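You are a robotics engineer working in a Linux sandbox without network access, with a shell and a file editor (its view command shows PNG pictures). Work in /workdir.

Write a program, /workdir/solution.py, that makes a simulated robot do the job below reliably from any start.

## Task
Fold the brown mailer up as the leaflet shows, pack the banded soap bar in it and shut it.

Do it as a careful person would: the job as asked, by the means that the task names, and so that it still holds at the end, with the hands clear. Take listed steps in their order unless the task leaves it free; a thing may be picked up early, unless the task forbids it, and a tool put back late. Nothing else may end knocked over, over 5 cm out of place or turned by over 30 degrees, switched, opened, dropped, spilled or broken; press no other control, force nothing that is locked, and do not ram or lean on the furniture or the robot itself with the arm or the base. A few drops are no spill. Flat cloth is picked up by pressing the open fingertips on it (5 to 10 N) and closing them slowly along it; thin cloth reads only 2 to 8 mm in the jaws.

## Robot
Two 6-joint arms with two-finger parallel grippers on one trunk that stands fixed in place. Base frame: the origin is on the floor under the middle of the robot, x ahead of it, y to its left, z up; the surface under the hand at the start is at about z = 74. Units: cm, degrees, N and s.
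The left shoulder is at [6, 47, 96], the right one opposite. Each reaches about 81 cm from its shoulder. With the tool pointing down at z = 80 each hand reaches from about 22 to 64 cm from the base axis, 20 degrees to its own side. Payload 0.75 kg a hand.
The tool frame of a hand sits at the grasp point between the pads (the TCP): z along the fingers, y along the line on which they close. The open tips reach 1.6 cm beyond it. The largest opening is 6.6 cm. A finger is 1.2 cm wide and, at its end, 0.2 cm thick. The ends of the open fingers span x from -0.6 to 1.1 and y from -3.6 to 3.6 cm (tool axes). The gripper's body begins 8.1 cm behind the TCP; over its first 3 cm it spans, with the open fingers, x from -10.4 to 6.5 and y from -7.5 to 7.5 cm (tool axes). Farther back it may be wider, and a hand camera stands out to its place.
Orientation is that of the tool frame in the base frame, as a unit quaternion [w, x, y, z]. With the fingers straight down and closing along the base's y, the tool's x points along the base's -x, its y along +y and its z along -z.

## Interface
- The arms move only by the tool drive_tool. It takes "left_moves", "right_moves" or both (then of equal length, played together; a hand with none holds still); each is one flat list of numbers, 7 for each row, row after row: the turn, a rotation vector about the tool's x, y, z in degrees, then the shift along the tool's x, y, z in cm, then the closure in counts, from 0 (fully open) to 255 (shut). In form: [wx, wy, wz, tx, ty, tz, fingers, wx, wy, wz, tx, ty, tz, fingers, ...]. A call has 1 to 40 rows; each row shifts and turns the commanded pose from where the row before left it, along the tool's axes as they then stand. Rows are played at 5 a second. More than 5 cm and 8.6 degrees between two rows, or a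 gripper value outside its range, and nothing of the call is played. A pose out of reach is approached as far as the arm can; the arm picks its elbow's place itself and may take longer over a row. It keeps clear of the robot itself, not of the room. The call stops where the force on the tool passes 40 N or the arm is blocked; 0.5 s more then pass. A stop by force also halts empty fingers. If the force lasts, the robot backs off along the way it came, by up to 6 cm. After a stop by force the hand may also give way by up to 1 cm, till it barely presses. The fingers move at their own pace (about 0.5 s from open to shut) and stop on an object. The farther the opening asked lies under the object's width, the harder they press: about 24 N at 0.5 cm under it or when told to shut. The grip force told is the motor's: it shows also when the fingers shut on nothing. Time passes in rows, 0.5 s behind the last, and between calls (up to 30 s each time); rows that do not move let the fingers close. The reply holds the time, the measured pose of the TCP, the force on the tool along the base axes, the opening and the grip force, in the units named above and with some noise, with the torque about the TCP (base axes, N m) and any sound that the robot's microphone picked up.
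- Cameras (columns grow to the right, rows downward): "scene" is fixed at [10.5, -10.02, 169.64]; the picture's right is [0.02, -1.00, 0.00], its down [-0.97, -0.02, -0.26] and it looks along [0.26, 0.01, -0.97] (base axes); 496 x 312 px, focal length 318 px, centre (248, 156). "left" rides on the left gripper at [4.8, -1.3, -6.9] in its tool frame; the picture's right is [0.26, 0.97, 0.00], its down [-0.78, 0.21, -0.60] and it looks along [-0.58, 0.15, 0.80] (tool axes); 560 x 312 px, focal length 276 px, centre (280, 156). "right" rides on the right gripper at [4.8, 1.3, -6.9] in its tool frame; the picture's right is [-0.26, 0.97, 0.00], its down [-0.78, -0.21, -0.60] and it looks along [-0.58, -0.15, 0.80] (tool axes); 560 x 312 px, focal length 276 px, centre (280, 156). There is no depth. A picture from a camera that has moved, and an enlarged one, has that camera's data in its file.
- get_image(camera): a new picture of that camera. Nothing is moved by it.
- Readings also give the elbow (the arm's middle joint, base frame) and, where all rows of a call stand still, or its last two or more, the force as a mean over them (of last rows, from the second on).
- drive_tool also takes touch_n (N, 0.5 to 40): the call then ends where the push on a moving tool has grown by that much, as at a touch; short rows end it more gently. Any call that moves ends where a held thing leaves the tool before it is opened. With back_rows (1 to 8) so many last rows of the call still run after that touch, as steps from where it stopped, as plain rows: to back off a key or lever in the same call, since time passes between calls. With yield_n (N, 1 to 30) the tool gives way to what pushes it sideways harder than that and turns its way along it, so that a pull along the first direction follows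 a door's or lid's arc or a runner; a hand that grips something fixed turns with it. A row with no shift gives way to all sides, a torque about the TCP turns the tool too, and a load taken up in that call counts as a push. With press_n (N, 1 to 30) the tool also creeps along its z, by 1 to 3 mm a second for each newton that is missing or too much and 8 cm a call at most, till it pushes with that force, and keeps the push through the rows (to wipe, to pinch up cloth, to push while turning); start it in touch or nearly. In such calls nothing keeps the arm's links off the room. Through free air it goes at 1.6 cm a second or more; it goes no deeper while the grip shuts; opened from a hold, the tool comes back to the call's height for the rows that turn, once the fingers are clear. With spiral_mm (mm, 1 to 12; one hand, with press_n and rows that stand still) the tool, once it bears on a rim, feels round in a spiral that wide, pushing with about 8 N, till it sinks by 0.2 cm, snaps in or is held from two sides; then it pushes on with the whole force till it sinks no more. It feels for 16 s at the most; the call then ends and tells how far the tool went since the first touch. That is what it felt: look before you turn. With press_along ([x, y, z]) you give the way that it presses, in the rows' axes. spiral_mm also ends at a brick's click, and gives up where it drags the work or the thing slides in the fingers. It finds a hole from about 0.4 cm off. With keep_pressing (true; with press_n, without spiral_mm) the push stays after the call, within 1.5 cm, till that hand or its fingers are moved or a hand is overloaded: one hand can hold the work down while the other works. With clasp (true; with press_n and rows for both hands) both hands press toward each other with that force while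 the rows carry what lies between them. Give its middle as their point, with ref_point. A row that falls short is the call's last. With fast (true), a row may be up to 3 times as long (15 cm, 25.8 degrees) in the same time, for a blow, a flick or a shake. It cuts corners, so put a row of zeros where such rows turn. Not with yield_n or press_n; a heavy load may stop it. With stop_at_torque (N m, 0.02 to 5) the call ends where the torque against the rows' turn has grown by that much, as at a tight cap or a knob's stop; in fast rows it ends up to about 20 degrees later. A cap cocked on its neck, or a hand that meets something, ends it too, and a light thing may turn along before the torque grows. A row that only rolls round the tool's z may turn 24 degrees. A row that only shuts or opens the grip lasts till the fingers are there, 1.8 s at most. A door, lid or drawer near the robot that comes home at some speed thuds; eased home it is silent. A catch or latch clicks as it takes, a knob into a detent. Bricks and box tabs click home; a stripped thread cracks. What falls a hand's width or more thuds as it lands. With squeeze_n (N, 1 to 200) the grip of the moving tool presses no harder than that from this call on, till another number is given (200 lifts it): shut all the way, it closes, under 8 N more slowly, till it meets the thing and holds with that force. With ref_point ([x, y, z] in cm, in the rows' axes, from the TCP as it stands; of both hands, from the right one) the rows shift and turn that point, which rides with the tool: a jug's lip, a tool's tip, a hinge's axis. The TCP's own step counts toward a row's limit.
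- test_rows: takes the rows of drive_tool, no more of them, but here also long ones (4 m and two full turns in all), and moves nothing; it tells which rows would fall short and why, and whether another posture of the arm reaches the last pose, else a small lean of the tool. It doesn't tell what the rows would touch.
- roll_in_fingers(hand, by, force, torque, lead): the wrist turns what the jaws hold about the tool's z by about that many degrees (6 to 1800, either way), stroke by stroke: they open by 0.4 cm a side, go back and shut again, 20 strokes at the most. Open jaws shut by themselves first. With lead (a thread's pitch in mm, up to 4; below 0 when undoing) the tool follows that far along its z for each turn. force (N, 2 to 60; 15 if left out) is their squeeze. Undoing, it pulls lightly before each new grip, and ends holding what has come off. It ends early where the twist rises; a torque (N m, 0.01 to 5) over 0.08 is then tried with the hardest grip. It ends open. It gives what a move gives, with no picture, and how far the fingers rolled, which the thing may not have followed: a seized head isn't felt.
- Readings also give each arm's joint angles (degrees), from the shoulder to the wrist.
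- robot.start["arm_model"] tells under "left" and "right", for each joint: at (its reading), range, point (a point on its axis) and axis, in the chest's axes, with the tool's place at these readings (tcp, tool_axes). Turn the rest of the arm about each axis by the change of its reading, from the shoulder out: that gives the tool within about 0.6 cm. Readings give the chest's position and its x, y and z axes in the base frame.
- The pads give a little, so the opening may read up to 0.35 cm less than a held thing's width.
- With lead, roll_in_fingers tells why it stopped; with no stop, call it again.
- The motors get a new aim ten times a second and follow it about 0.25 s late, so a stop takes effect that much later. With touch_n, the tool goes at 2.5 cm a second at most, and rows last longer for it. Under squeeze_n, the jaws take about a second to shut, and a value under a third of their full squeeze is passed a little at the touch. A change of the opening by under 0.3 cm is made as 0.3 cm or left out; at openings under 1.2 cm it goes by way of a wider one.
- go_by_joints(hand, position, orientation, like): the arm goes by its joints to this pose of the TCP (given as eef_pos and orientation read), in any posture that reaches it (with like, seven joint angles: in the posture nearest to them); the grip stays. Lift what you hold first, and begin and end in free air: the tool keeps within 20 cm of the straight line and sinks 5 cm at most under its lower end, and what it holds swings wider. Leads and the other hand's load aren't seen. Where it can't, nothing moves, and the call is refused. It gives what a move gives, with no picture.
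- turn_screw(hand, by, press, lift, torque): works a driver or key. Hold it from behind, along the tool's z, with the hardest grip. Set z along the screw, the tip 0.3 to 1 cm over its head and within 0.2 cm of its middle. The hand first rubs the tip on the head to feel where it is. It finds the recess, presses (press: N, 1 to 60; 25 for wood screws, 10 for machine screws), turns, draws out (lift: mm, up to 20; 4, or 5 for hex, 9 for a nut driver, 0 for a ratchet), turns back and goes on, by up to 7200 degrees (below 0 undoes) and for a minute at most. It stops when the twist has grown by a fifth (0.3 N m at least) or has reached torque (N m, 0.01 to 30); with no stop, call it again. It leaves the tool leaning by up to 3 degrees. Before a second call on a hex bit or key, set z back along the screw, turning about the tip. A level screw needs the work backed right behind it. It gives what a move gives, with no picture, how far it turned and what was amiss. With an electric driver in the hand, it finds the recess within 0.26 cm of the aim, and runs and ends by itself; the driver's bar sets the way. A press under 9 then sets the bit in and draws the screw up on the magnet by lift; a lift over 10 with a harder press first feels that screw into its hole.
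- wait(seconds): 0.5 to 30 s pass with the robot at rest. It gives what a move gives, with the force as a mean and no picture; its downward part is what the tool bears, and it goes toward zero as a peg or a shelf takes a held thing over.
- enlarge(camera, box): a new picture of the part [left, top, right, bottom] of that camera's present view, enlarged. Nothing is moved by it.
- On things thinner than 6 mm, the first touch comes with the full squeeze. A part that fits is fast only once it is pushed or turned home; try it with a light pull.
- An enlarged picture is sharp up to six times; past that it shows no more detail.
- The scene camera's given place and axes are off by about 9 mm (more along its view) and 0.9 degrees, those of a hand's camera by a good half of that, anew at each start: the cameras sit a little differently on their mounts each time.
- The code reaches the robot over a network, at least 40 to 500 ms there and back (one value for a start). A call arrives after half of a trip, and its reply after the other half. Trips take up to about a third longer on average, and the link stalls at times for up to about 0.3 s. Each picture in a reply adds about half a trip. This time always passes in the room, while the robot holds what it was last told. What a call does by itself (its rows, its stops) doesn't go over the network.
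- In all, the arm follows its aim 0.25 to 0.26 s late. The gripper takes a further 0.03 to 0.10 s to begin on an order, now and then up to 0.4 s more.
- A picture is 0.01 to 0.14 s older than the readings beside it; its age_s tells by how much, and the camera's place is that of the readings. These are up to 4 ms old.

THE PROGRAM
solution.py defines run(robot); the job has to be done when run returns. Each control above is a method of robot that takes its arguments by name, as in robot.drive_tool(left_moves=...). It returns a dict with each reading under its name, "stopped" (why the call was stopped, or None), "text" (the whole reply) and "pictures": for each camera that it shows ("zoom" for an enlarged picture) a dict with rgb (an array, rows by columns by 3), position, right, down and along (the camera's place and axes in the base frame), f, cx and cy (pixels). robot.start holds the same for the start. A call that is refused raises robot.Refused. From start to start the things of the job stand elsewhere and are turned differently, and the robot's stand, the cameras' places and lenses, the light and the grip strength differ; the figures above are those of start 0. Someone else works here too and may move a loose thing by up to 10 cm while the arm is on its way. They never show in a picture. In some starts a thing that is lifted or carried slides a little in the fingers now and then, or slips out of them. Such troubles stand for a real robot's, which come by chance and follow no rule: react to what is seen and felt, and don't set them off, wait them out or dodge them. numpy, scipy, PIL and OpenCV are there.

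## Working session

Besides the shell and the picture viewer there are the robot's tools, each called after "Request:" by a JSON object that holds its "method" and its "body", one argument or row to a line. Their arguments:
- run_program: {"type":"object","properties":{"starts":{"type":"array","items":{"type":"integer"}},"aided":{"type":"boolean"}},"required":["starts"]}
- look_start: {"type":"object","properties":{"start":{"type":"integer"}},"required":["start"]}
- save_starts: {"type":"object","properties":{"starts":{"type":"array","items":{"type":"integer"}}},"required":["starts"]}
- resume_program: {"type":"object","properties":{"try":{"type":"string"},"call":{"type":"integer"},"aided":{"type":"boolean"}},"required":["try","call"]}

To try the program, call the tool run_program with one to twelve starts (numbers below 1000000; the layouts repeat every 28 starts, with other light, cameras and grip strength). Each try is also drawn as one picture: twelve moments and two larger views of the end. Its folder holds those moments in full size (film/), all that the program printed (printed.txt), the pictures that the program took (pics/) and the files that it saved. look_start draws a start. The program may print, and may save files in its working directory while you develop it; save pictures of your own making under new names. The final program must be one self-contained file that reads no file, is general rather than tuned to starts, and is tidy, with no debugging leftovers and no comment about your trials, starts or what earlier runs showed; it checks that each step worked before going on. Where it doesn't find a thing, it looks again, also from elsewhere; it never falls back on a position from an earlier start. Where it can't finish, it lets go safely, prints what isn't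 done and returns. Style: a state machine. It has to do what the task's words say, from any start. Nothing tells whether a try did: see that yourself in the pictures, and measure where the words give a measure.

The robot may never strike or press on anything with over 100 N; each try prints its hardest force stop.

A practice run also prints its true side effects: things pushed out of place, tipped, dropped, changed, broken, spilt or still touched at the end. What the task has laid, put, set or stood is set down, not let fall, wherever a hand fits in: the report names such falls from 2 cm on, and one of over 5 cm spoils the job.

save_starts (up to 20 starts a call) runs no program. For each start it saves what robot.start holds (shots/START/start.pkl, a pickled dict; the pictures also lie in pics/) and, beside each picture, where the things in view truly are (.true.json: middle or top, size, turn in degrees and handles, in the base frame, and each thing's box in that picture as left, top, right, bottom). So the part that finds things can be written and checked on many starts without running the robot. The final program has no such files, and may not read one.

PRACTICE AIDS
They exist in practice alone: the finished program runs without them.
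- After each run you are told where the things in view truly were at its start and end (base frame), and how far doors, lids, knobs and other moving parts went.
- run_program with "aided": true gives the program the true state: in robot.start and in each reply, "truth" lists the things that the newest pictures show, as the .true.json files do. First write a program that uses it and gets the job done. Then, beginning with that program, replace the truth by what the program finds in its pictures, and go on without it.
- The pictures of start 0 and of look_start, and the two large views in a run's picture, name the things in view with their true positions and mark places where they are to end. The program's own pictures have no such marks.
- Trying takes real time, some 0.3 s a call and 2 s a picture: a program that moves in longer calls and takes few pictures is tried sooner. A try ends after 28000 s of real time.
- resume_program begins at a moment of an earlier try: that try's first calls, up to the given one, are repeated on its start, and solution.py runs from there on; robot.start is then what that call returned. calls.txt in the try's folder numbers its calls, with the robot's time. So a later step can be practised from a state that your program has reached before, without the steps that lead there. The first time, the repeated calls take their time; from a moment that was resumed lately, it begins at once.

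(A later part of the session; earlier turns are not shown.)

```bash
cd /workdir; sed -n 421,840p dev/task.py
```

```text
        """Push the lid from behind till it is upright: short of that the ear stands too high, past it the wing is in the way."""
        box, hands, s = self.box, self.hands, SIDE[name]
        R = self.held(name, 45, 100, 0)

        def aim(angle, force=0.0):
            return self.poke("lid", {"back": angle, "lid": 2}, (19.5, 5 * s), R, force)
        hands.travel({name: aim(60).but(box.way(0, 11 * s, 2))})
        hands.move({name: aim(60)})
        self.together(name, [aim(78, 1), aim(90, 1)], step=1.2)
        self.together(name, [aim(75)], step=1.2)
        hands.move({name: aim(72).but(box.way(0, 11 * s, 2))})
        self.note("left it", name)  #DEV
        box.folds["back"] = 87

    def hold_front(self, name):
        """Keep the front wall upright and the mailer down; gives the aim of the pinch."""
        pinch = self.pinch_front(name, 3.0 * SIDE[name], 26, -1)
        self.hands.move({name: pinch.but(push=(0, 0, -14))}, free=False)
        return pinch

    def raise_side(self, name):
        """Tip the mailer, slip a finger under the side flap and lift the outer wall."""
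        box, hands, other, s = self.box, self.hands, OTHER[name], SIDE[name]

        def fork(angle, load=0.0):
            bend = min(angle / 4, 12) * load
            folds, R = side_folds(name, angle, bend, bend), self.held(name, np.interp(angle, (20, 90), (55, 42)), 95, 0)
            finger, edge = int(np.sign(R[:, 1] @ box.way(0, s, 0))), np.interp(angle, (25, 50), (1, 0))
            return self.on(f"{name} inner", folds, (-1, s * (18.4 + 2 * edge), 0), R, OPEN, at=finger_tip(finger) - 2.5 * edge * UP,
                           push=load * 1.8 * box.frame(f"{name} inner", folds)[0][:, 2])
        pinch, under = self.pinch_front(other, -3.0 * s, 26, -1), fork(25)
        hands.travel({name: under.but(box.way(0, 3.5 * s, 6))})
        hands.move({name: under.but(box.way(0, 3.5 * s, 0))})
        hands.settle(name)
        pivot = 8.97 if box.folds[f"{other} outer"] > 45 else 20.4
        rise = 6.6 - box.point(0, 20.4 * s, 0, f"{name} inner")[2] + TABLE
        lower = self.tip_up(other, pinch, ((-4.6 * s, -pivot * s), (4.6 * s, -pivot * s)), np.degrees(max(rise, 0) / (20.4 + pivot)))
        hands.move({name: under}, step=1.5)
        self.note("under", name, other)  #DEV
        hands.move({other: lower + [pinch.but(push=(0, 0, -20))]}, step=0.8, free=False)
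        self.together(name, [fork(a, 1) for a in np.linspace(25, 93, 7)], step=1.2)
        self.robot.wait(seconds=2)
        self.note("raised", name)  #DEV
        self.together(name, [fork(a) for a in np.linspace(85, 42, 4)], step=2.5)
        box.folds.update(side_folds(name, 50, 5, 3))
        self.withdraw(name, back=5, up=0)
        self.let_go(other, back=8)

    def roll_side(self, name):
        """Push the inner wall over the ears with one finger, till the open jaws stand astride the whole wall."""
        box, hands, s = self.box, self.hands, SIDE[name]

        def axes(tilt):
            early = np.interp(tilt, (12, 18), (0, 1))
            R = box.axes(lean(8 - 7 * early, -s * tilt), (1, 0.2 * s * early, 0))
            return R, int(np.sign(R[:, 1] @ box.way(0, s, 0)))

        def inner(angle, curl, tilt, force, y=19.2):
            (R, finger), x = axes(tilt), np.interp(curl, (80, 135), (-3.0, -1.1))    # at first the camera has to pass in front of the lid
            return self.poke(f"{name} inner", side_folds(name, angle, curl / 2, curl / 2), (x, y * s), R, force, FULL_GAP, -finger)

        def outer(angle, x, y, tilt, gap):
            R, finger = axes(tilt)
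            return self.poke(f"{name} outer", {f"{name} outer": angle}, (x, y * s), R, 2, gap, finger)
        raised, curled = min(box.folds[f"{name} outer"], 65), box.folds[f"{name} top"] + box.folds[f"{name} inner"]
        if curled < 75:
            y = np.interp(curled, (35, 60), (19.2, 17.6))
            way = [inner(raised, curled, 20, 1, y), inner((raised + 88) / 2, curled + 5, 20, 1.5, y), inner(88, curled + 15, 18, 2, y)]
            later = (96, 35, 14), (95, 55, 10), (92, 80, 6), (91, 100, 3), (90, 120, 0), (90, 140, 0)
            way += [inner(angle, curl, tilt, 3) for angle, curl, tilt in later if curl > curled + 15]
        else:                                                                        # it was rolled before, and has sprung open
            way = [outer(angle, -3.0, 13.9, 22, FULL_GAP) for angle in np.linspace(raised, 91, 4)]
            way += [outer(91, -3.0, 13.9, 22, 4.4), outer(91, -2.0, 13.0, 0, 4.2), outer(90, -1.1, 11.4, 0, 3.0)]
        behind = way[0].but(box.way(0, 3.0 * s, 0) + 0.5 * UP, push=(0, 0, 0))
        hands.travel({name: behind.but(box.way(0, 2 * s, 6))})
        hands.move({name: behind})
        self.together(name, way, step=0.8)
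        self.note("rolled", name)  #DEV

    def latch_side(self, name):
        """Squeeze the wall flat, lifting the tab over the floor, then draw the tab down till it clicks into its slot."""
        box, hands, arm = self.box, self.hands, self.hands[name]
        squeeze = Aim(box.point(-1.1, 8.5 * SIDE[name], 2.6), box.axes(lean(8, 0), (1, 0, 0)), SHUT)
        hands.clicks = 0
        for _ in range(4):
            hands.move({name: squeeze.but(-0.4 * UP, grip=closure(2.0))}, step=0.4, free=False, squeeze_n=200)
            hands.move({name: squeeze}, free=False, dwell=5)
            self.note("squeezed", name)  #DEV
            if arm.gap < 0.55:
                raise Trouble(f"the {name} wall is not between the fingers")
            if arm.gap > 1.1:
                hands.move({name: squeeze.but(0.3 * UP, push=5 * UP)}, step=0.3, free=False, dwell=3)
                hands.move({name: squeeze}, step=0.3, free=False)
                self.note("lifted", name)  #DEV
            hands.move({name: squeeze}, free=False, dwell=3, squeeze_n=11)
            for depth in (0.8, 1.4):
                if arm.gap < 1.3 and not hands.clicks:
                    hands.move({name: squeeze.but(-depth * UP, push=-12 * depth * UP)}, step=0.3, free=False, dwell=2)
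            hands.move({name: Aim(arm.where(TIP), squeeze.R, SHUT)}, free=False, squeeze_n=200)
            self.note("latched", name)  #DEV
            if hands.clicks:
                box.folds.update(locked_folds(name))
                return
        raise Trouble(f"the {name} tab did not click")

    def fold_side(self, name):
        box, other = self.box, OTHER[name]
        self.hold_front(other)
        if not box.locked(f"{other} outer"):
            self.right_back_wall(name)
        self.roll_side(name)
        self.latch_side(name)
        self.let_go(other, back=8)
        if name == "left":
            self.slide(name, self.site(TURNED))
        self.let_go(name, gap=4.0, back=8)

    # -- packing

    def open_lid(self):
        """Push the lid back, so that it stays out of the way."""
        box, hands, peak = self.box, self.hands, -80

        def aim(angle, force=0.0):
            R = self.held("right", np.interp(-angle, (0, 60), (55, 45)), 5, 0)
            return self.poke("lid", {"lid": angle}, (19.6, -3.5), R, force, face=-1)
        pinch = self.pinch_front("left", 3.0, 26, -1)
        if (np.abs(box.place - self.site(PACKING)) > (0.5, 0.5, 2.0)).any():
            self.slide("left", self.site(PACKING))
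            box, pinch = self.box, hands["left"].aim
        hands.move({"left": pinch.but(push=(0, 0, -14))}, free=False)
        before = aim(20)
        hands.travel({"right": before.but(-8 * before.R[:, 2])})
        hands.move({"right": before})
        self.together("right", [aim(a, 1.5) for a in np.linspace(0, peak, 7)], step=1.2)
        self.robot.wait(seconds=3)
        self.note("opened", "right")  #DEV
        self.together("right", [aim(a) for a in np.linspace(peak + 10, -15, 4)], step=2.5)
        box.folds["lid"] = spring_back(peak)
        self.withdraw("right")
        self.let_go("left", back=8)

    def sight_soap(self):
        """Find the soap bar from afar, then look at it closely from above."""
        hands, eyes = self.hands, self.eyes
        soap = find_soap([eyes.scene_view(vec(38, -18, TABLE), 26)]) or find_soap(self.views[:1])
        places = [soap.centre] if soap else []
        for target in places + [vec(x, y, TABLE) for x, y in ((32, -27), (46, -27), (46, -15), (28, -15))]:
            for _ in range(3):
                hands.travel({"right": eyes.stance("right", (8, 45, 0), target + 2 * UP, 27)})
                soap = find_soap([eyes.hand_view("right")])
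                self.say("   soap", soap, self.soap())  #DEV
                if not soap:
                    break
                if soap.miss < 0.25 and np.linalg.norm(soap.centre - target) < 3:
                    return soap
                target = soap.centre
        raise Trouble("the soap bar is not in sight")

    def take_soap(self, soap):
        hands = self.hands
        take = Aim(soap.centre + 1.1 * UP, rz(soap.yaw) @ DOWN, closure(soap.size[1] + 1.1))
        hands.travel({"right": take.but(11 * UP)})
        hands.move({"right": take.but((soap.size[2] + 0.2) * UP)}, step=1.5)
        hands.settle("right")
        if not soap_in_place(soap, self.eyes.hand_view("right")):
            raise Trouble("the soap bar has been moved")
        hands.move({"right": take}, step=0.8)
        self.taken = take.but(grip=SHUT)
        hands.move({"right": self.taken}, free=False, dwell=6, squeeze_n=14)
        self.carry_soap(soap, [self.taken.but(1.5 * UP)], step=0.8)

    def carry_soap(self, soap, way, **options):
        self.hands.move({"right": way}, **options)
        self.say("   gap", self.hands["right"].gap)  #DEV
        if abs(self.hands["right"].gap - soap.size[1]) > 0.5:
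            raise Trouble("the soap bar is not between the fingers")

    def pack_soap(self):
        """Carry the soap bar low to the tray, lift it over the side wall and set it down on the floor."""
        box, hands = self.box, self.hands
        soap = self.sight_soap()
        self.take_soap(soap)
        put = Aim(box.point(0, 0, CARD + 1.1), rz(box.yaw + 90) @ DOWN, SHUT)
        beside = put.but(box.way(-1, -21, 1.3))
        self.carry_soap(soap, [beside.but(R=self.taken.R), beside])
        self.loose = True
        self.confirm()
        self.carry_soap(soap, [put.but(box.way(-1, -17.5, 3)), put.but(box.way(-1, -16, 7.2)), put.but(box.way(-1, -5, 7.2)), put.but(6.8 * UP)], step=1.5)
        hands.settle("right")
        self.carry_soap(soap, [put.but(0.8 * UP)], step=1.0)
        hands.move({"right": put.but(push=(0, 0, -4))}, step=0.3, free=False)
        self.note("down", "right")  #DEV
        self.taken = None
        hands.move({"right": put.but(grip=closure(5.7))}, free=False, dwell=3, squeeze_n=200)
        hands.move({"right": [put.but(6.5 * UP, grip=None), put.but(box.way(-1, -22, 9), grip=None)]}, step=1.5)

    # -- the lid

    def flap_grip(self, name, panel, angle, grip=SHUT):
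        """Aim of a hand that holds the tuck flap or a wing by its faces."""
        s, folds = SIDE[name], {panel: angle}
        spot, slant, camera = ((23.0, 3.8 * s), 60, 1) if panel == "tuck" else ((14.8, 9.7 * s), 63, -1)
        axes = self.box.frame(panel, folds)[0]
        R = tool_axes(axes @ vec(-cos(slant), -s * sin(slant), 0), axes @ vec(camera, 0, 0))
        return self.on(panel, folds, (*spot, CARD / 2), R, grip)

    def take_flap(self, name, panel):
        angle = self.box.folds[panel]
        self.approach({name: self.flap_grip(name, panel, angle, closure(5.0))}, near=0.0)
        self.shut_on_card(name, self.flap_grip(name, panel, angle))

    def twist(self, name, panel, peak):
        """Turn a held flap about its crease, and ease it back."""
        box, hands, rest = self.box, self.hands, spring_back(peak) - 2
        hands.move({name: [self.flap_grip(name, panel, a) for a in np.linspace(box.folds[panel], peak, 12)]}, step=1.2, free=False)
        self.robot.wait(seconds=3)
        self.note("twisted", name)  #DEV
        hands.move({name: [self.flap_grip(name, panel, a) for a in np.linspace(peak, rest, 5)]}, step=2.0, free=False)
        box.folds[panel] = rest

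    def crimp(self, name):
        """Push a half-folded wing over with one finger, squeeze it onto the lid and let it spring back."""
        box, hands, s, panel = self.box, self.hands, SIDE[name], f"{name} wing"
        lid, lever = box.frame("lid")[0], 3.1
        R = tool_axes(lid @ vec(-sin(18), -s * cos(18), 0), -lid[:, 0])
        finger = int(np.sign(R[:, 1] @ lid[:, 2]))

        def aim(angle, force=0.0):
            gap = lever * sin(max(angle, 90)) + np.interp(angle, (95, 115), (1.5, 0.5))
            return self.poke(panel, {panel: angle}, (15.2, s * (7.72 + lever)), R, 0, gap, finger).but(push=-force * s * lid[:, 1])

        def jaws(gap):
            return self.on("lid", {}, (15.2, s * (7.72 - lever), gap / 2), R, closure(gap))
        begin = min(box.folds[panel], 60)
        self.approach({name: aim(begin - 25)}, back=2.5, near=0.0)
        hands.move({name: [aim(a, 4) for a in np.linspace(begin, 130, 7)]}, step=0.8, free=False)
        hands.move({name: [aim(150, 2), jaws(1.1)]}, step=0.8, free=False)
        self.robot.wait(seconds=3)
        self.note("crimped", name)  #DEV
        hands.move({name: [jaws(4.5), jaws(FULL_GAP).but(-0.5 * lid[:, 2])]}, step=0.5, free=False)
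        box.folds[panel] = 94
        self.withdraw(name, back=7, up=0)

    def fold_tuck(self):
        """The tuck flap stays short of square, so that it springs against the front wall and keeps the lid shut."""
        self.take_flap("left", "left wing")
        self.take_flap("right", "tuck")
        self.twist("right", "tuck", 120)
        self.let_go("right")
        self.let_go("left")

    def turn_wings(self):
        for name in HANDS:
            self.take_flap(name, f"{name} wing")
        for name in HANDS:
            if self.box.folds[f"{name} wing"] < WING_TURNED:
                self.twist(name, f"{name} wing", 100)
        for name in HANDS:
            self.let_go(name)

    def fold_wing(self, name):
        other = OTHER[name]
        self.take_flap(other, f"{other} wing")
        self.crimp(name)
        self.let_go(other, back=7)

    def lower_lid(self):
        """Push the lid over from behind, so that it comes to rest leaning forward."""
        box, hands = self.box, self.hands

        def aim(lid, force=0.0):
            R = self.held("right", np.interp(lid, (-40, 50), (55, 40)), np.interp(lid, (-40, 50), (108, 100)), 0)
            return self.poke("lid", {"lid": lid}, (18.8, -2.5), R, force)
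        self.hold_left_wall()
        begin = box.folds["lid"]
        hands.travel({"right": aim(begin - 14).but(box.way(0, -11, 1))})
        hands.move({"right": aim(begin - 14)}, step=1.5)
        hands.move({"right": [aim(a, 1.2) for a in np.linspace(begin, 60, 9)]}, step=1.2, free=False)
        self.robot.wait(seconds=2)
        self.note("lowered", "right", "left")  #DEV
        hands.move({"right": [aim(a) for a in (45, 30, 12)]}, step=1.5, free=False)
        box.folds["lid"] = 24
        hands.move({"right": aim(12).but(6 * UP)})
        self.leave_left_wall()

    def astride(self, lid, tuck=None, front=3.2, force=0.0, drive=0.0, tilt=0.0):
        """Aim of the right hand with one fingertip on the lid and the other on the tuck flap, or open if `tuck` is None."""
        box, folds = self.box, {"lid": lid, "tuck": tuck or 180 - lid}
        rear, sideways = box.point(17.9, 1.5, 0, "lid", folds), box.way(0, 1, 0)
        across = rear - box.point(20.6 + front, 1.5, 0, "tuck", folds) if tuck else FULL_GAP * box.way(cos(tilt), 0, sin(tilt))
        gap, R = np.linalg.norm(across), tool_axes(cos(20) * cross(sideways, unit(across)) + sin(20) * sideways, -sideways)
        return Aim(rear, R, closure(gap), at=finger_tip(int(np.sign(R[:, 1] @ across)), gap) - (0.5, 0, 0),
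                   push=force * box.frame("lid", folds)[0][:, 2] + box.way(drive, 0, 0))

    def shut_lid(self):
        """Pinch the tuck flap in while the lid comes down, till it is behind the front wall; then press the lid home."""
        box, hands = self.box, self.hands
        self.hold_left_wall()
        lid, tuck = min(box.folds["lid"] + 5, 42), box.folds["tuck"]
        self.approach({"right": self.astride(lid, tuck)}, back=3.0)
        hands.move({"right": [self.astride(lid, tuck), self.astride(42, tuck + 6, force=2)]}, step=0.5, free=False)
        way = np.linspace((44, tuck + 14, 1.0), (54, 113, 3.4), 5)
        hands.move({"right": [self.astride(a, t, force=2, drive=drive) for a, t, drive in way]}, step=0.5, free=False, dwell=2)
        self.note("tucked", "right")  #DEV
        way = (58, 3.2), (63, 3.0), (68, 2.5), (72, 2.0)
        hands.move({"right": [self.astride(a, 113, front, force=2, drive=3) for a, front in way]}, step=0.5, free=False)
        hands.move({"right": self.astride(74, force=3)}, step=0.5, free=False)
        self.note("74", "right", "left")  #DEV
        hands.move({"right": [self.astride(80, force=4), self.astride(90, force=5, tilt=-5), self.astride(90, force=9, tilt=-5)]}, step=0.5, free=False)
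        self.leave_left_wall()
        hands.move({"right": self.astride(90, force=16, tilt=-5)}, free=False)
        self.robot.wait(seconds=3)
        self.note("pressed", "right")  #DEV
        box.folds.update(lid=91, tuck=88)
        self.withdraw("right")
        self.robot.wait(seconds=5)


# ---------------------------------------------------------------- the state machine

State = namedtuple("State", "task place act parts done needs", defaults=[()])
TRIES = 5


def folded(**ranges):
    """Test that these panels' folds lie within their ranges."""
    return lambda job: all(low <= job.box.folds[panel.replace("_", " ")] <= high for panel, (low, high) in ranges.items())


def ears_state(side):
    ears = {f"{side} {wall} ear": (least, 130) for wall, least in EAR_IN.items()}
    return State(f"fold the {side} ears in", FOLDING, lambda job: job.fold_ears(side), ["front", "back", *ears], folded(**ears))


def side_states(side, place):
    def raised(job):
        outer, top, inner = (job.box.folds[panel] for panel in side_folds(side, *LOCKED))
        return outer + 0.3 * (top + inner) > 30
    return [State(f"raise the {side} wall", place, lambda job: job.raise_side(side), [side, "front"], raised, [f"fold the {side} ears in"]),
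            State(f"roll the {side} wall in", place, lambda job: job.fold_side(side), [side, "front", "back"],
                  lambda job: job.box.locked(f"{side} outer"), [f"raise the {side} wall"])]


def wing_state(side):
    return State(f"fold the {side} wing", PACKING, lambda job: job.fold_wing(side), ["lid", f"{side} wing"],
                 folded(**{f"{side} wing": (82, 120)}), ["turn the wings in"])


STATES = {state.task: state for state in (
    State("find the flat mailer", None, Job.survey, [], lambda job: True),
    State("lift the front wall", FOLDING, Job.lift_front, ["front"], folded(front=(17, 110))),
    State("fold the front wall up", FOLDING, Job.fold_front, ["front"], folded(front=(62, 110)), ["lift the front wall"]),
    State("raise the back wall", FOLDING, Job.raise_back, ["front", "back", "lid"], folded(back=(60, 110))),
    State("crease the back wall", FOLDING, Job.crease_back, ["back", "lid", "left back ear", "right back ear"],
          folded(back=(78, 110)), ["raise the back wall"]),
    ears_state("left"),
    ears_state("right"),
    *side_states("left", FOLDING),
    *side_states("right", TURNED),
    State("open the lid wide", None, Job.open_lid, ["lid"], folded(lid=(-60, -33))),
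    State("pack the soap bar", PACKING, Job.pack_soap, ["lid"], lambda job: soap_inside(job.box, job.views)),
    State("fold the tuck flap", PACKING, Job.fold_tuck, ["lid", "tuck"], folded(tuck=(52, 90))),
    State("turn the wings in", PACKING, Job.turn_wings, ["lid", "left wing", "right wing"],
          folded(left_wing=(WING_TURNED, 120), right_wing=(WING_TURNED, 120))),
    wing_state("right"),
    wing_state("left"),
    State("bring the lid forward", PACKING, Job.lower_lid, ["lid"], folded(lid=(10, 120))),
    State("shut the lid", PACKING, Job.shut_lid, ["lid", "tuck"], folded(lid=(85, 120)), ["bring the lid forward"]),
)}


def attempt(job, state):
    """One go at a state: put the mailer in place, act, look; tells whether the state's work is seen done."""
    try:
        if state.place is not None:
            job.bring_to(job.site(state.place))
        state.act(job)
        job.look(*state.parts)
    except (Trouble, job.robot.Refused) as trouble:
        print(f"{state.task}: {trouble}")
        job.say("TROUBLE", state.task, trouble)  #DEV
        job.note("trouble", force=True)  #DEV
        job.back_off()
        if not job.box:
            return False
        job.look(*state.parts)
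    return state.done(job)


def work_through(job, agenda):
    """Take the states in turn. One that fails is tried again, after those before it whose work has come undone."""
    tries = Counter()
    while agenda and tries[agenda[0]] < TRIES:
        state = STATES[agenda[0]]
        job.begin(state.task, tries[state.task])  #DEV
        tries[state.task] += 1
        if attempt(job, state):
            del agenda[0]
        else:
            agenda[:0] = [task for task in state.needs if not STATES[task].done(job)]


def run(robot):
    job, agenda = Job(robot), list(STATES)
    try:
        work_through(job, agenda)
    except (Lost, Trouble, robot.Refused) as trouble:
        print(trouble)
        with suppress(Trouble, robot.Refused):
            job.back_off()
    print("not done: " + ", ".join(agenda) if agenda else "the soap bar is packed and the mailer is shut")
```

```bash
cd /workdir; cat dev/head.txt; cat dev/dbg.py; cat mk.py; cat mock.py; cat dev/coll.py; cat res.py; cat ed.py; cat dev/reachscan.py
```

```text
"""Fold a mailer up from its flat blank, pack the soap bar in it and shut it.

The hands' cameras first look at the flat blank from all round, which tells where the blank lies and how far the arms
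are off their readings. A state machine then goes through the leaflet's steps; after each it fits a model of the
mailer to three pictures, and goes on only when the step is seen done. Units: cm, degrees, N.
"""

# ---------------------------------------------------------------- development aids
import pickle, time, base64, zlib, traceback
from PIL import Image
np.set_printoptions(precision=2,suppress=True,linewidth=200,legacy='1.25')
NAMES={'front wall':'front','back wall':'back','lid':'lid','tuck flap':'tuck'}
for _s in HANDS: NAMES.update({f'{_s} outer wall':f'{_s} outer',f'{_s} wall top':f'{_s} top',f'{_s} inner wall':f'{_s} inner',f'{_s} lid wing':f'{_s} wing',f'{_s} front ear':f'{_s} front ear',f'{_s} back ear':f'{_s} back ear'})
def short(k): return k if ' ' not in k else k[0].upper()+''.join(w[0] for w in k.split()[1:])
OUT=open('out.txt','w')
_take0=Hands.take
def _take(h,reply):
    _take0(h,reply); x={k:v for k,v in reply.items() if (not k.startswith(('left','right','chest','text','truth','pictures','clock','stops so')) and v) or 'reach' in k}
    if x: print('   !!',reply['clock'],str(x)[:230],file=OUT,flush=True)
Hands.take=_take
def fl(f):
    lock={s:abs(f.get(f'{s} outer',90)-90)<3 and 76<f.get(f'{s} top',81)<90 and abs(f.get(f'{s} inner',99)-97)<8 for s in HANDS}
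    return ' '.join(f'{short(k)}={v:.0f}' for k,v in sorted(f.items()) if abs(v)>2.5 and not(k.split()[0] in HANDS and 'wing' not in k and lock[k.split()[0]] and f.get(k.split()[0]+' top',0)>70))
_init=View.__init__
def _keep(v,*a): _init(v,*a); v.raw=a
View.__init__=_keep
class Spy:
    def __init__(s,robot): s.r=robot; s.start=robot.start; s.Refused=robot.Refused; s.truth=[]
    def __getattr__(s,k):
        def call(**a):
            r=getattr(s.r,k)(**a); s.truth+=r.get('truth',[]); return r
        return call
class Dev(Job):
    """the job with the truth logged beside it"""
    def __init__(s,robot,state=None):
        robot=Spy(robot); s.n=0; s.things={}; s.frame0=None
        if state:
            s.robot=robot; d=pickle.loads(zlib.decompress(base64.b64decode(state)))
            s.hands=Hands.__new__(Hands); s.hands.robot=robot; s.hands.arms={}; s.hands.clicks=0
            for h,v in d['arms'].items():
                a=Arm.__new__(Arm); a.__dict__.update(v); a.aim=Aim(**v['aim']); s.hands.arms[h]=a
            s.box=Mailer(0,0,0); s.box.__dict__.update(d['box']); s.__dict__.update(d['job']); s.views=[]
            e=s.eyes=Eyes.__new__(Eyes); e.__dict__.update(d['eyes'][0]); e.robot=robot; e.hands=s.hands; e.scene=View.__new__(View); e.scene.__dict__.update(d['eyes'][1]); e.scene.card=np.zeros((312,496))
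            return
        Job.__init__(s,robot); robot.truth+=robot.start.get('truth',[])
    def say(s,*a): print(*a,file=OUT,flush=True)
    def save(s,tag):
        arms={h:{**a.__dict__,'aim':{k:getattr(a.aim,k) for k in('point','R','grip','at','push')}} for h,a in s.hands.arms.items()}
        job={k:v for k,v in s.__dict__.items() if k not in('robot','hands','box','eyes','views')}
        eyes=({k:v for k,v in s.eyes.__dict__.items() if k not in('robot','hands','scene')},{k:getattr(s.eyes.scene,k) for k in('pose','f','middle')})
        s.hands.take(s.robot.wait(seconds=0.5))
        if s.box: open(f'state_{tag}.txt','w').write(f"{s.hands.reply['clock']} "+base64.b64encode(zlib.compress(pickle.dumps(dict(eyes=eyes,arms=arms,box=s.box.__dict__,job=job)))).decode())
    def mine(s,xy,yaw):
        true,est=s.frame0; d=est[2]-true[2]; return vec(*(est[:2]+rz(d)[:2,:2]@(vec(*xy[:2])-true[:2])),yaw+d)
    def fresh(s,last=48):
        T={t['name']:t for t in s.robot.truth[-last:]}; s.things.update({t['name']:t for t in s.robot.truth}); s.robot.truth=[]
        folds={NAMES[k[13:]]:t['now'] for k,t in T.items() if k[13:] in NAMES}; m=T.get('brown mailer'); pl=None
        if m and s.frame0: pl=s.mine(m['centre'],m['yaw']+90); pl[2]=(pl[2]+90)%180-90
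        return pl,folds,m and m['tilt']
    def anchor(s):
        s.fresh(); t=s.things.get('brown mailer')
        if t: true=vec(*t['centre'][:2],(t['yaw']+180)%180-90); s.frame0=(true,s.box.place); s.say('   frame off',s.box.place-true)
    def soap(s):
        s.fresh(); t=s.things.get('banded soap bar')
        return t and s.frame0 and (s.mine(t['centre'],t['yaw']),t['centre'][2],t['tilt'])
    def seen(s,box,fit,parts):
        s.n+=1; pl,folds,tilt=s.fresh()
        pickle.dump(dict(views=[v.raw for v in s.views],expected=(s.box.place,dict(s.box.folds)),parts=parts,seen=(box.place,box.folds),true=(pl,folds)),open(f'look_{s.n:03d}.pkl','wb'))
        err={k:v-folds[k] for k,v in box.folds.items() if k in folds and abs(v-folds[k])>5}
        s.say(f'[{s.n}] look {s.hands.reply["clock"]:.0f}s',box.place.round(1),f'fit {fit:.2f}',fl(box.folds),'| off',None if pl is None else (box.place-pl).round(1),f'TILT {tilt}' if tilt else '',' '.join(f'{short(k)}{v:+.0f}' for k,v in err.items()))
    def note(s,tag,*names,force=False):
        if not s.box: return
        txt=' '.join(f'{n[0]} miss {s.hands[n].miss().round(1)} F {np.round(s.hands[n].force).astype(int)} gap {s.hands[n].gap}'+(f' q {s.hands[n].q.round().astype(int)} dq {(s.hands[n].q-s.hands[n].goal).round(1)}' if np.linalg.norm(s.hands[n].miss())>0.9 and tag!='pried' else '') for n in names)
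        if QUIET and not force: return s.say('  .',tag,txt)
        s.n+=1; v=s.eyes.scene_view(s.box.point(3,0,4),15); Image.fromarray(v.raw[0]['rgb']).save(f'v_{s.n:03d}_{tag}.png'); pl,folds,tilt=s.fresh(16)
        s.say(f'  .{s.n}',tag,txt,'|',None if pl is None else (pl-s.box.place).round(1),f'TILT {tilt}' if tilt else '',fl(folds))
    def begin(s,task,tries):
        index=list(STATES).index(task)
        if s.box and not s.resumed: s.save(f'{index}'+' abcd'[tries].strip())
        s.resumed=False; s.say('==',index,task,f'(try {tries})' if tries else '')
def run(robot):
    global TRIES
    index,blob=STATE[min(STATE,key=lambda t:abs(t-robot.start['clock']))] if STATE else (FIRST,None)
    job,last,TRIES=Dev(robot,blob),LAST if LAST>=0 else index-LAST-1,MAXTRIES
    agenda=list(STATES)[index:last+1]; job.resumed=bool(STATE)
    if STATE and index in(12,): job.look('lid')
    try:
        work_through(job,agenda)
        if not agenda: job.save(f'{last+1}')
    except (Lost,Trouble,robot.Refused) as trouble:
        job.say('END',repr(trouble),traceback.format_exc()[-600:])
    job.say('RESULT',list(STATES).index(agenda[0]) if agenda else last+1,f'{job.hands.reply["clock"]:.0f}s')
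#!/usr/bin/env python3
"""mk.py final | mk.py [RUN:STATE [LAST]]  -> solution.py   (Q=1: no pictures at notes)"""
import sys,os,glob,py_compile,re
os.chdir('/workdir'); state=None; first=0; last=18
src=''.join(open(f'dev/{f}.py').read() for f in('core','box','see','task'))
if sys.argv[1:]==['final']:
    src=open('dev/head.txt').read()+''.join(l for l in src.splitlines(True) if '#DEV' not in l)
else:
    if len(sys.argv)>1 and ':' in sys.argv[1]:
        state={}
        for item in sys.argv[1].split(','):
            r,st=item.split(':'); d=glob.glob(f'runs/{r}')[0]; clock,blob=open(f'{d}/state_{st}.txt').read().split(); state[float(clock)]=(int(re.match(r'\d+',st)[0]),blob)
            c=min((abs(float(l.split()[1])-float(clock)),int(l.split()[0])) for l in open(f'{d}/calls.txt') if l.split()[3]=='wait')
            print('resume',d,'call',c)
    if len(sys.argv)>2: last=sys.argv[2]
    src+=open('dev/dbg.py').read()+f'FIRST,LAST={first},{last}\nSTATE={state!r}\nQUIET={bool(os.environ.get("Q"))}\nMAXTRIES={os.environ.get("T","TRIES")}\n'
open('solution.py','w').write(src); py_compile.compile('solution.py')
#!/usr/bin/env python3
"""mock.py stages [first stage to report] [dx dy dyaw]: reach and clearances without the simulator"""
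import sys,pickle,inspect
exec(''.join(open(f'/workdir/dev/{f}.py').read() for f in('core','box','see','task','coll')))
np.set_printoptions(precision=0,suppress=True,linewidth=200)
which=eval(sys.argv[1]); off=vec(*([float(v) for v in sys.argv[2:5]] or [0,0,0]))
STRICT=bool(__import__('os').environ.get('STRICT'))
ROOMONLY=__import__('os').environ.get('ROOMONLY'); SKIP=__import__('os').environ.get('SKIP','soap').split(','); ONLY=__import__('os').environ.get('ONLY')
class Rob:
    wait=lambda s,**k:None
    start=pickle.load(open('/workdir/shots/5/start.pkl','rb'))
SO=Soap(vec(*eval(__import__('os').environ.get('SOAP','46,-27')),74),eval(__import__('os').environ.get('SYAW','14')),SOAP,0); soap_in_place=lambda *a:True; find_soap=lambda v:SO; soap_inside=lambda *a:False; Eyes.hand_view=lambda *a:None
frames=[]; loud=[False]; touched=[]
class Mock(Job):
    def look(s,*a,**k): s.park()
    def confirm(s): pass
    def carry_soap(s,soap,way,**o): s.hands.move({'right':way},**o)
    def shut_on_card(s,name,aim): s.hands.move({name:aim},free=False)
    def sight_soap(s):
        s.hands.travel({'right':s.eyes.stance('right',(8,45,0),SO.centre+2*UP,27)}); return SO
    def snap(s,*a,**k): s.note(a[0] if a else "")
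    def say(s,*a): pass
    def note(s,tag,*a,**k):
        if loud[0]:
            im=draw_state(s.hands,s.box,{h:s.hands[h].q for h in HANDS},{h:s.hands[h].gap for h in HANDS}); cv2.putText(im,tag,(5,15),0,.5,(0,0,0)); frames.append(im)
    def on(s,panel,folds,*a,**k):
        r=Job.on(s,panel,folds,*a,**k); r.folds=folds; touched.clear(); touched.append(panel); return r
job=Mock(Rob()); H=job.hands; job.box=Mailer(*eval(__import__('os').environ.get('BOX','32.4,-4.2,5')))
move0=Hands.move
def follow_(rows,last,free,dwell,**o):
    worst={}; q5=[]; n=len(next(iter(rows.values())))
    for i in range(n):
        for h,tr in rows.items(): a=H[h]; a.q=a.goal=tr[i][0]; a.gap=max(FULL_GAP*(1-tr[i][3]/255),0.6*(o.get('dwell',0)==5 or dwell==5)); q5.append(a.q)
        if loud[0] and (i%2==0 or i==n-1) and (not tagged[0] or i==n-1):
            for k,v in clearances(H,job.box,{h:H[h].q for h in HANDS},{h:H[h].gap for h in HANDS},list(rows),getattr(job,'extra',{})).items(): worst[k]=min(worst.get(k,9),v)
    for h in rows: H[h].aim=last[h]
    H.clicks+=1
    acc[0]+=n; acc[1]+=q5
    for k,v in worst.items(): acc[2][k]=min(acc[2].get(k,9),v)
H._follow=follow_; H.reply={'text':''}; tagged=[False]; acc=[0,[],{}]
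def report(names,STRICT=STRICT):
    q=np.array(acc[1]); bad={k:v for k,v in acc[2].items() if not('finger' in k and (k.split('/')[1] in touched or v==0 or v<1e-3) and '/r.' not in k and not STRICT) and v<(0.25 if 'finger' in k and '/r.' not in k and STRICT!=2 else 1.2) and not any(w in k for w in SKIP) and (not ROOMONLY or k.split('/')[1] in ROOM or '/r.' in k)}
    warn=' '.join(f'q{j+1}={q[:,j].min():.0f}..{q[:,j].max():.0f}' for j,(lo,hi) in {1:(-50,64),2:(38,160),3:(-160,160),4:(14,120),5:(-165,165)}.items() if q[:,j].min()<lo or q[:,j].max()>hi)
    if loud[0] and (bad or warn) and (not ONLY or STRICT==2):
        st=[f for f in inspect.stack()[2:] if f.function not in('<module>',)]
        print(' ','<'.join(f'{f.function}:{f.lineno-L0}' for f in st[:2]),''.join(n[0] for n in names),warn,' '.join(f'{k}={v:.1f}' for k,v in sorted(bad.items(),key=lambda t:t[1])[:7]))
    acc[1]=[]; acc[2]={}
L0=sum(open(f'/workdir/dev/{f}.py').read().count('\n') for f in('core','box','see'))
def move(ways,**o):
    ways={h:[w] if isinstance(w,Aim) else list(w) for h,w in ways.items()}; keep=dict(job.box.folds)
    for i in range(max(map(len,ways.values()))):
        leg={h:w[min(i,len(w)-1)] for h,w in ways.items()}; tagged[0]=False
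        for a in leg.values():
            if getattr(a,'folds',None): job.box.folds.update(a.folds); tagged[0]=True
        move0(H,leg,**o)
    tagged[0]=False; report(ways)
def travel(ways): Hands.travel(H,ways); report(ways,2)
H.move=move; H.travel=travel
job.extra={'soap':_box((25,52),(-38,-20.5),(74,77))}
job.park(); SH=float(__import__('os').environ.get('SH',0)); job.eyes.edge=EDGE+SH
for k in('wood','guests'): ROOM[k][:,1]+=SH
job.extra['soap'][:,1]+=min(SH,0); job.box.centre[1]+=SH; SO.centre[1]+=SH*.8
for i,st in enumerate(list(STATES.values())[1:],1):
    loud[0]=i in which
    if i>max(which): break
    if loud[0]: print(i,st.task)
    try:
        if i==1: job.bring_to(job.site(st.place))
        pl=job.site(TURNED if st.place is None else st.place)
        job.box=Mailer(*(pl+off*loud[0]),job.box.folds); keep=dict(job.box.folds)
        st.act(job)
        job.box.folds.update({k:v for k,v in {**{3:dict(front=76),4:dict(lid=4),5:dict(front=68,back=80),6:dict(front=68,back=83),7:dict(front=74),8:dict(lid=4),10:dict(lid=4),11:dict(lid=-43)},**eval(__import__('os').environ.get('FOLDS','{}'))}.get(i,{}).items()})
        job.park(LOW if i==18 else WATCH)

    except Trouble as e:
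        import traceback; print('TROUBLE',i,e,[f'{f.name}:{f.lineno-L0}' for f in traceback.extract_tb(e.__traceback__) if f.lineno>L0]); break
print('rows',acc[0])

# ---- clearance checks (development)
from scipy.spatial import ConvexHull
import itertools
def _box(x,y,z): return np.array(list(itertools.product(x,y,z)),float)
def hand_parts(name,gap):
    g=gap/2; P={}
    for s in (1,-1):
        P[f'finger{s:+d}']=np.vstack([_box((-.15,1.05),(s*g,s*(g+.2)),(1.6,)),_box((-3.7,2.5),(s*(g+.4),s*(g+2.9)),(-5.3,)),_box((-3,1.5),(s*(g+.4),s*(g+2.6)),(-7.8,))])
    P['rail']=_box((-3,2.5),(-7.5,7.5),(-7.8,-10.6)); P['motor']=_box((-4.4,3.2),(-3.5,3.5),(-9,-21))
    P['dummy']=_box((-11,-4),(-2.4,2.4),(-8.3,-13.3)); c=-1.3*SIDE[name]; P['cam']=_box((2.5,6.5),(c-1.4,c+1.4),(-6.5,-9.7))
    return P
from scipy.optimize import nnls
def hull_dist(A,B):
    D=(A[:,None]-B[None]).reshape(-1,3); lam,_=nnls(np.vstack([D.T,np.full(len(D),1e3)]),np.array([0,0,0,1e3]))
    return float(np.linalg.norm(lam@D/lam.sum()))
def arm_world(arm,q,gap):
    p,R=arm.pose(q); W={k:v@R.T+p for k,v in hand_parts(arm.name,gap).items()}
    _,_,ax,pt=arm.chain(q+arm.offsets); wr=p-20*R[:,2]; el=pt[2]+arm.shift
    u=unit(wr-el); a=ax[2]; b=cross(u,a); W['forearm']=np.array([c+i*2.8*a+j*2.8*b for c in (el,wr+2*u) for i in(1,-1) for j in (1,-1)])
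    return W
ROOM={'beam':_box((-10,17),(-70,70),(76,83.3)),'table':_box((19,80),(-80,23),(70,74)),'leaflet':np.array([(x,y,z) for y in(-20,18) for x,z in((62,74),(72,99),(82,74))],float),
      'wood':_box((18,62),(24,80),(70,75.1)),'guests':_box((25.5,46),(-40,-34.3),(74,79.4))}
def box_world(m):
    return {k:np.array([m.point(x,y,z,k) for x,y in PANELS[k][3] for z in (0,CARD)]) for k in PANELS}
def clearances(H,m,qs,gaps,moving,extra={}):
    W={h:arm_world(H[h],qs[h],gaps[h]) for h in HANDS}; B=box_world(m) if m else {}; out={}
    def test(key,A,C):
        if (A.min(0)-C.max(0)).max()>2.5 or (C.min(0)-A.max(0)).max()>2.5: return
        out[key]=min(out.get(key,9),hull_dist(A,C))
    for h in moving:
        for k,A in W[h].items():
            for n,C in {**ROOM,**extra}.items():
                if n=='table':
                    if not k.startswith('finger'): out[f'{h[0]}.{k}/table']=A[:,2].min()-TABLE
                else: test(f'{h[0]}.{k}/{n}',A,C)
            for n,C in B.items():
                if C[:,2].max()>TABLE+0.5: test(f'{h[0]}.{k}/{n}',A,C)
    for k,A in W['left'].items():
        for n,C in W['right'].items(): test(f'l.{k}/r.{n}',A,C)
    return out
def draw_state(H,m,qs,gaps,extra={},size=420):
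    objs=[(v,(150,150,150)) for k,v in ROOM.items() if k!='table']+[(v,(60,200,60)) for v in extra.values()]+[(v,(60,120,190)) for v in box_world(m).values()]
    for h,c in (('left',(200,60,40)),('right',(40,40,200))): objs+=[(v,c) for v in arm_world(H[h],qs[h],gaps[h]).values()]
    ims=[]; c0=m.centre+[3,0,10]; sc=size/64
    for u,v in (((0,-1,0),(-1,0,0)),((0,-1,0),(0,0,-1)),((1,0,0),(0,0,-1))):
        im=np.full((size,size,3),255,np.uint8); Mx=np.array([u,v],float).T
        if v[2]: cv2.line(im,(0,int(size/2+10*sc)),(size,int(size/2+10*sc)),(0,0,0),1)
        for A,c in objs: cv2.polylines(im,[cv2.convexHull(((A-c0)@Mx*sc+size/2).astype(np.int32))],True,c,1,cv2.LINE_AA)
        ims.append(im if not v[2] else im[int(size*.2):int(size*.7)])
    return np.hstack([ims[0],np.vstack(ims[1:])[:size]])
#!/usr/bin/env python3
"""res.py [RUN]: retries, troubles and result of each start of a run"""
import sys,glob,re,os
runs=sorted(glob.glob('/workdir/runs/*')); n=sys.argv[1] if len(sys.argv)>1 else os.path.basename(runs[-1])[:3]
for d in sorted(glob.glob(f'/workdir/runs/{n}*')):
    print('#',os.path.basename(d))
    if not os.path.exists(d+'/out.txt'): print(open(d+'/printed.txt').read()); continue
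    L=open(d+'/out.txt').read().splitlines(); last=''
    for i,l in enumerate(L):
        if l.startswith('['): last=l
        if '(try' in l: print('   ',last[:170]); print(l)
        elif l.startswith(('TROUBLE','END','   calibrated')) or ('!!' in l and 'click' not in l): print(l[:170])
        elif l.startswith('RESULT'): print('   ',last[:170]); print(l)
def edit(p):
    global s,path
    path='/workdir/'+p; s=open(path).read()
def rep(a,b,n=1):
    global s
    assert s.count(a)==n,(a,s.count(a)); s=s.replace(a,b); open(path,'w').write(s)
def span(a,b): return s[s.index(a):s.index(b) if b else None]
import sys,pickle,inspect
exec(''.join(open(f'/workdir/dev/{f}.py').read() for f in('core','box','see','task')))
L0=sum(open(f'/workdir/dev/{f}.py').read().count('\n') for f in('core','box','see'))
class Rob:
    wait=lambda s,**k:None
    start=pickle.load(open('/workdir/shots/15/start.pkl','rb'))
SO=Soap(vec(64.4,-12.1,74),52,SOAP,0); soap_in_place=lambda *a:True; Eyes.hand_view=lambda *a:None
def uv(u,v,yaw): return vec((u-v)/2**.5,(u+v)/2**.5,yaw)
S=eval(sys.argv[1]); sites={id(FOLDING):uv(*S[0]),id(TURNED):uv(*S[1]),id(PACKING):uv(*S[2])}; print(list(sites.values()))
class Mock(Job):
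    def look(s,*a,**k): pass
    def confirm(s): pass
    def site(s,p): return sites[id(p)]
    def carry_soap(s,soap,way,**o): s.hands.move({'right':way},**o)
    def shut_on_card(s,name,aim): s.hands.move({name:aim},free=False)
    def sight_soap(s): return SO
    def say(s,*a): pass
    def note(s,*a,**k): pass
job=Mock(Rob()); H=job.hands; job.box=Mailer(*sites[id(FOLDING)]); log={}
def dist(h,a,R=None):
    R=a.R if R is None else R
    return np.linalg.norm(a.point-R@a.at-20*R[:,2]-H[h].points[1])
def move(ways,**o):
    st=[f for f in inspect.stack()[1:] if f.function not in('<module>','<lambda>','together','approach','hold','shut_on_card','withdraw','carry_soap')]
    for h,w in ways.items():
        w=[w] if isinstance(w,Aim) else list(w)
        for a in w:
            d=dist(h,a)-58.0
            if d>0:
                ly=next((k for k in sorted(range(-60,61),key=abs) if dist(h,a,a.R@ry(k))<58),99)
                r=(a.point-H[h].points[1])*(1,1,0); ax=unit(cross(r,UP))
                lr=next((k for k in range(60) if dist(h,a,turn(ax*k)@a.R)<58),99)
                key=(h[0],'<'.join(f.function for f in st[:2])); log[key]=max(log.get(key,(0,)),(round(d,1),ly,lr))
        H[h].aim=w[-1]; H[h].gap=0.85
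    H.clicks+=1
H.move=H.travel=move; H.settle=lambda *a:None
Arm.where=lambda s,at=None: s.aim.point
for i,st in enumerate(list(STATES.values())[1:],1):
    job.box=Mailer(*job.site(TURNED if st.place is None else st.place),job.box.folds); log.clear()
    st.act(job)
    job.box.folds.update({3:dict(front=76),4:dict(lid=4),5:dict(front=68,back=80),6:dict(front=68,back=83),7:dict(front=74),8:dict(lid=4),10:dict(lid=4),11:dict(lid=-43)}.get(i,{}))
    print(i,st.task,'; '.join(f'{k[0]} {k[1]} {v[0]} y{v[1]} r{v[2]}' for k,v in log.items()))
```

```bash
cd /workdir; ls -d runs/102_*; for s in 7 11 12; do d=$(ls -d runs/102_*_$s 2>/dev/null || ls -d runs/102*start$s); echo $d; cut -c1-220 $d/out.txt | tail -22; done
```

```text
runs/102_start0
runs/102_start10
runs/102_start11
runs/102_start12
runs/102_start13
runs/102_start14
runs/102_start15
runs/102_start16
runs/102_start17
runs/102_start2
runs/102_start7
runs/102_start9
runs/102_start7
  .9 trouble  | [-0.4 -0.1  0.1]  
   !! 342.6 {'left hand out of reach, approached as far as the arm can': 'row 4 (row 4: the arm would meet the other arm; short by 0.6 cm and 0.0 degrees)'}
[10] look 357s [37.8 -4.9  7.5] fit 0.97  | off [ 0.  -0.2 -0.7]  
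== 1 lift the front wall (try 3)
   confirm [-0.04  0.06 -0.03] 0.82
[11] look 388s [35.6 -3.   9.4] fit 0.98  | off [ 0.  -0.1 -0.8]  
   confirm [-0.05  0.1   0.01] 0.83
   !! 414.1 {'right hand out of reach, approached as far as the arm can': 'row 1 (row 1: the arm would meet the other arm; short by 0.6 cm and 1.0 degrees)'}
TROUBLE lift the front wall a pose was out of reach
  .12 trouble  | [-0.4 -0.   0.8]  
   !! 418.2 {'left hand out of reach, approached as far as the arm can': 'row 4 (row 4: the arm would meet the other arm; short by 0.6 cm and 0.0 degrees)'}
[13] look 432s [37.9 -4.6  8.2] fit 0.96  | off [ 0.  -0.1 -0. ]  
== 1 lift the front wall (try 4)
   confirm [-0.05  0.05 -0.04] 0.84
[14] look 461s [35.6 -3.   9.8] fit 0.97  | off [ 0.  -0.  -0.5]  
   confirm [-0.03  0.07  0.01] 0.84
   !! 488.9 {'right hand out of reach, approached as far as the arm can': 'row 1 (row 1: the arm would meet the other arm; short by 0.6 cm and 1.0 degrees)'}
TROUBLE lift the front wall a pose was out of reach
  .15 trouble  | [-0.3 -0.1  0.5]  
   !! 493.2 {'left hand out of reach, approached as far as the arm can': 'row 4 (row 4: the arm would meet the other arm; short by 0.4 cm and 0.0 degrees)'}
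[16] look 508s [38.1 -4.7  9.5] fit 0.97  | off [-0.  -0.1 -0.7]  
RESULT 1 508s
runs/102_start11
   confirm [-0.12  0.01 -0.13] 0.81
[2] look 137s [35.6 -2.6  6.1] fit 0.97  | off [ 0.  -0.   0.3]  
   confirm [-0.04  0.1  -0.11] 0.91
   !! 167.2 {'right hand out of reach, approached as far as the arm can': 'row 13 (row 13: the arm would meet the other arm; short by 0.6 cm and 1.0 degrees)'}
TROUBLE lift the front wall a pose was out of reach
  .3 trouble  | [-0.4  0.1 -0.3]  
   !! 171.1 {'left hand out of reach, approached as far as the arm can': 'row 5 (row 5: the arm would meet the other arm; short by 1.3 cm and 0.0 degrees)'}
   !! 172.6 {'right hand out of reach, approached as far as the arm can': 'row 1 (row 1: the arm would meet the other arm; short by 1.0 cm and 2.0 degrees)'}
   !! 173.5 {'left hand out of reach, approached as far as the arm can': 'row 1 (row 1: the arm would meet the other arm; short by 1.8 cm and 5.0 degrees)'}
END Trouble('a pose was out of reach') hands.travel({name: self.eyes.stance(name, stance, vec(35, 7 * s, TABLE), 35.5) for name, s in SIDE.items()})
    ~~~~~~~~~~~~~~~~~^^^^^^^^^^^^^^^^^^^^^^^^^^^^^^^^^^^^^^^^^^^^^^^^^^^^^^^^^^^^^^^^^^^^^^^^^^^^^^^^^^^^^^^^^^^^^^^^^
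  File "solution.py", line 379, in travel
    self._follow(rows, last, True, 1)
    ~~~~~~~~~~~~^^^^^^^^^^^^^^^^^^^^^
  File "solution.py", line 346, in _follow
    self._play(commands, **options)
    ~~~~~~~~~~^^^^^^^^^^^^^^^^^^^^^
  File "solution.py", line 321, in _play
    raise Trouble(stop or "a pose was out of reach")
<run_path>.Trouble: a pose was out of reach

RESULT 1 174s
runs/102_start12
   confirm [-0.01 -0.06 -0.12] 0.81
[2] look 126s [35.6  1.3  7. ] fit 0.97  | off [ 0.1  0.  -0.3]  
   confirm [ 0.03  0.01 -0.06] 0.95
   !! 160.1 {'left hand out of reach, approached as far as the arm can': 'row 11 (row 11: the arm would meet the other arm; short by 0.7 cm and 1.0 degrees)'}
TROUBLE lift the front wall a pose was out of reach
  .3 trouble  | [-0.2 -0.1  0.3]  
   !! 163.8 {'left hand out of reach, approached as far as the arm can': 'row 6 (row 6: the arm would meet the other arm; short by 0.7 cm and 0.0 degrees)'}
   !! 165.0 {'right hand out of reach, approached as far as the arm can': 'row 1 (row 1: the arm would meet the other arm; short by 1.6 cm and 2.0 degrees)'}
   !! 165.9 {'left hand out of reach, approached as far as the arm can': 'row 1 (row 1: the arm would meet the other arm; short by 1.8 cm and 6.0 degrees)'}
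END Trouble('a pose was out of reach') hands.travel({name: self.eyes.stance(name, stance, vec(35, 7 * s, TABLE), 35.5) for name, s in SIDE.items()})
    ~~~~~~~~~~~~~~~~~^^^^^^^^^^^^^^^^^^^^^^^^^^^^^^^^^^^^^^^^^^^^^^^^^^^^^^^^^^^^^^^^^^^^^^^^^^^^^^^^^^^^^^^^^^^^^^^^^
  File "solution.py", line 379, in travel
    self._follow(rows, last, True, 1)
    ~~~~~~~~~~~~^^^^^^^^^^^^^^^^^^^^^
  File "solution.py", line 346, in _follow
    self._play(commands, **options)
    ~~~~~~~~~~^^^^^^^^^^^^^^^^^^^^^
  File "solution.py", line 321, in _play
    raise Trouble(stop or "a pose was out of reach")
<run_path>.Trouble: a pose was out of reach

RESULT 1 166s
```

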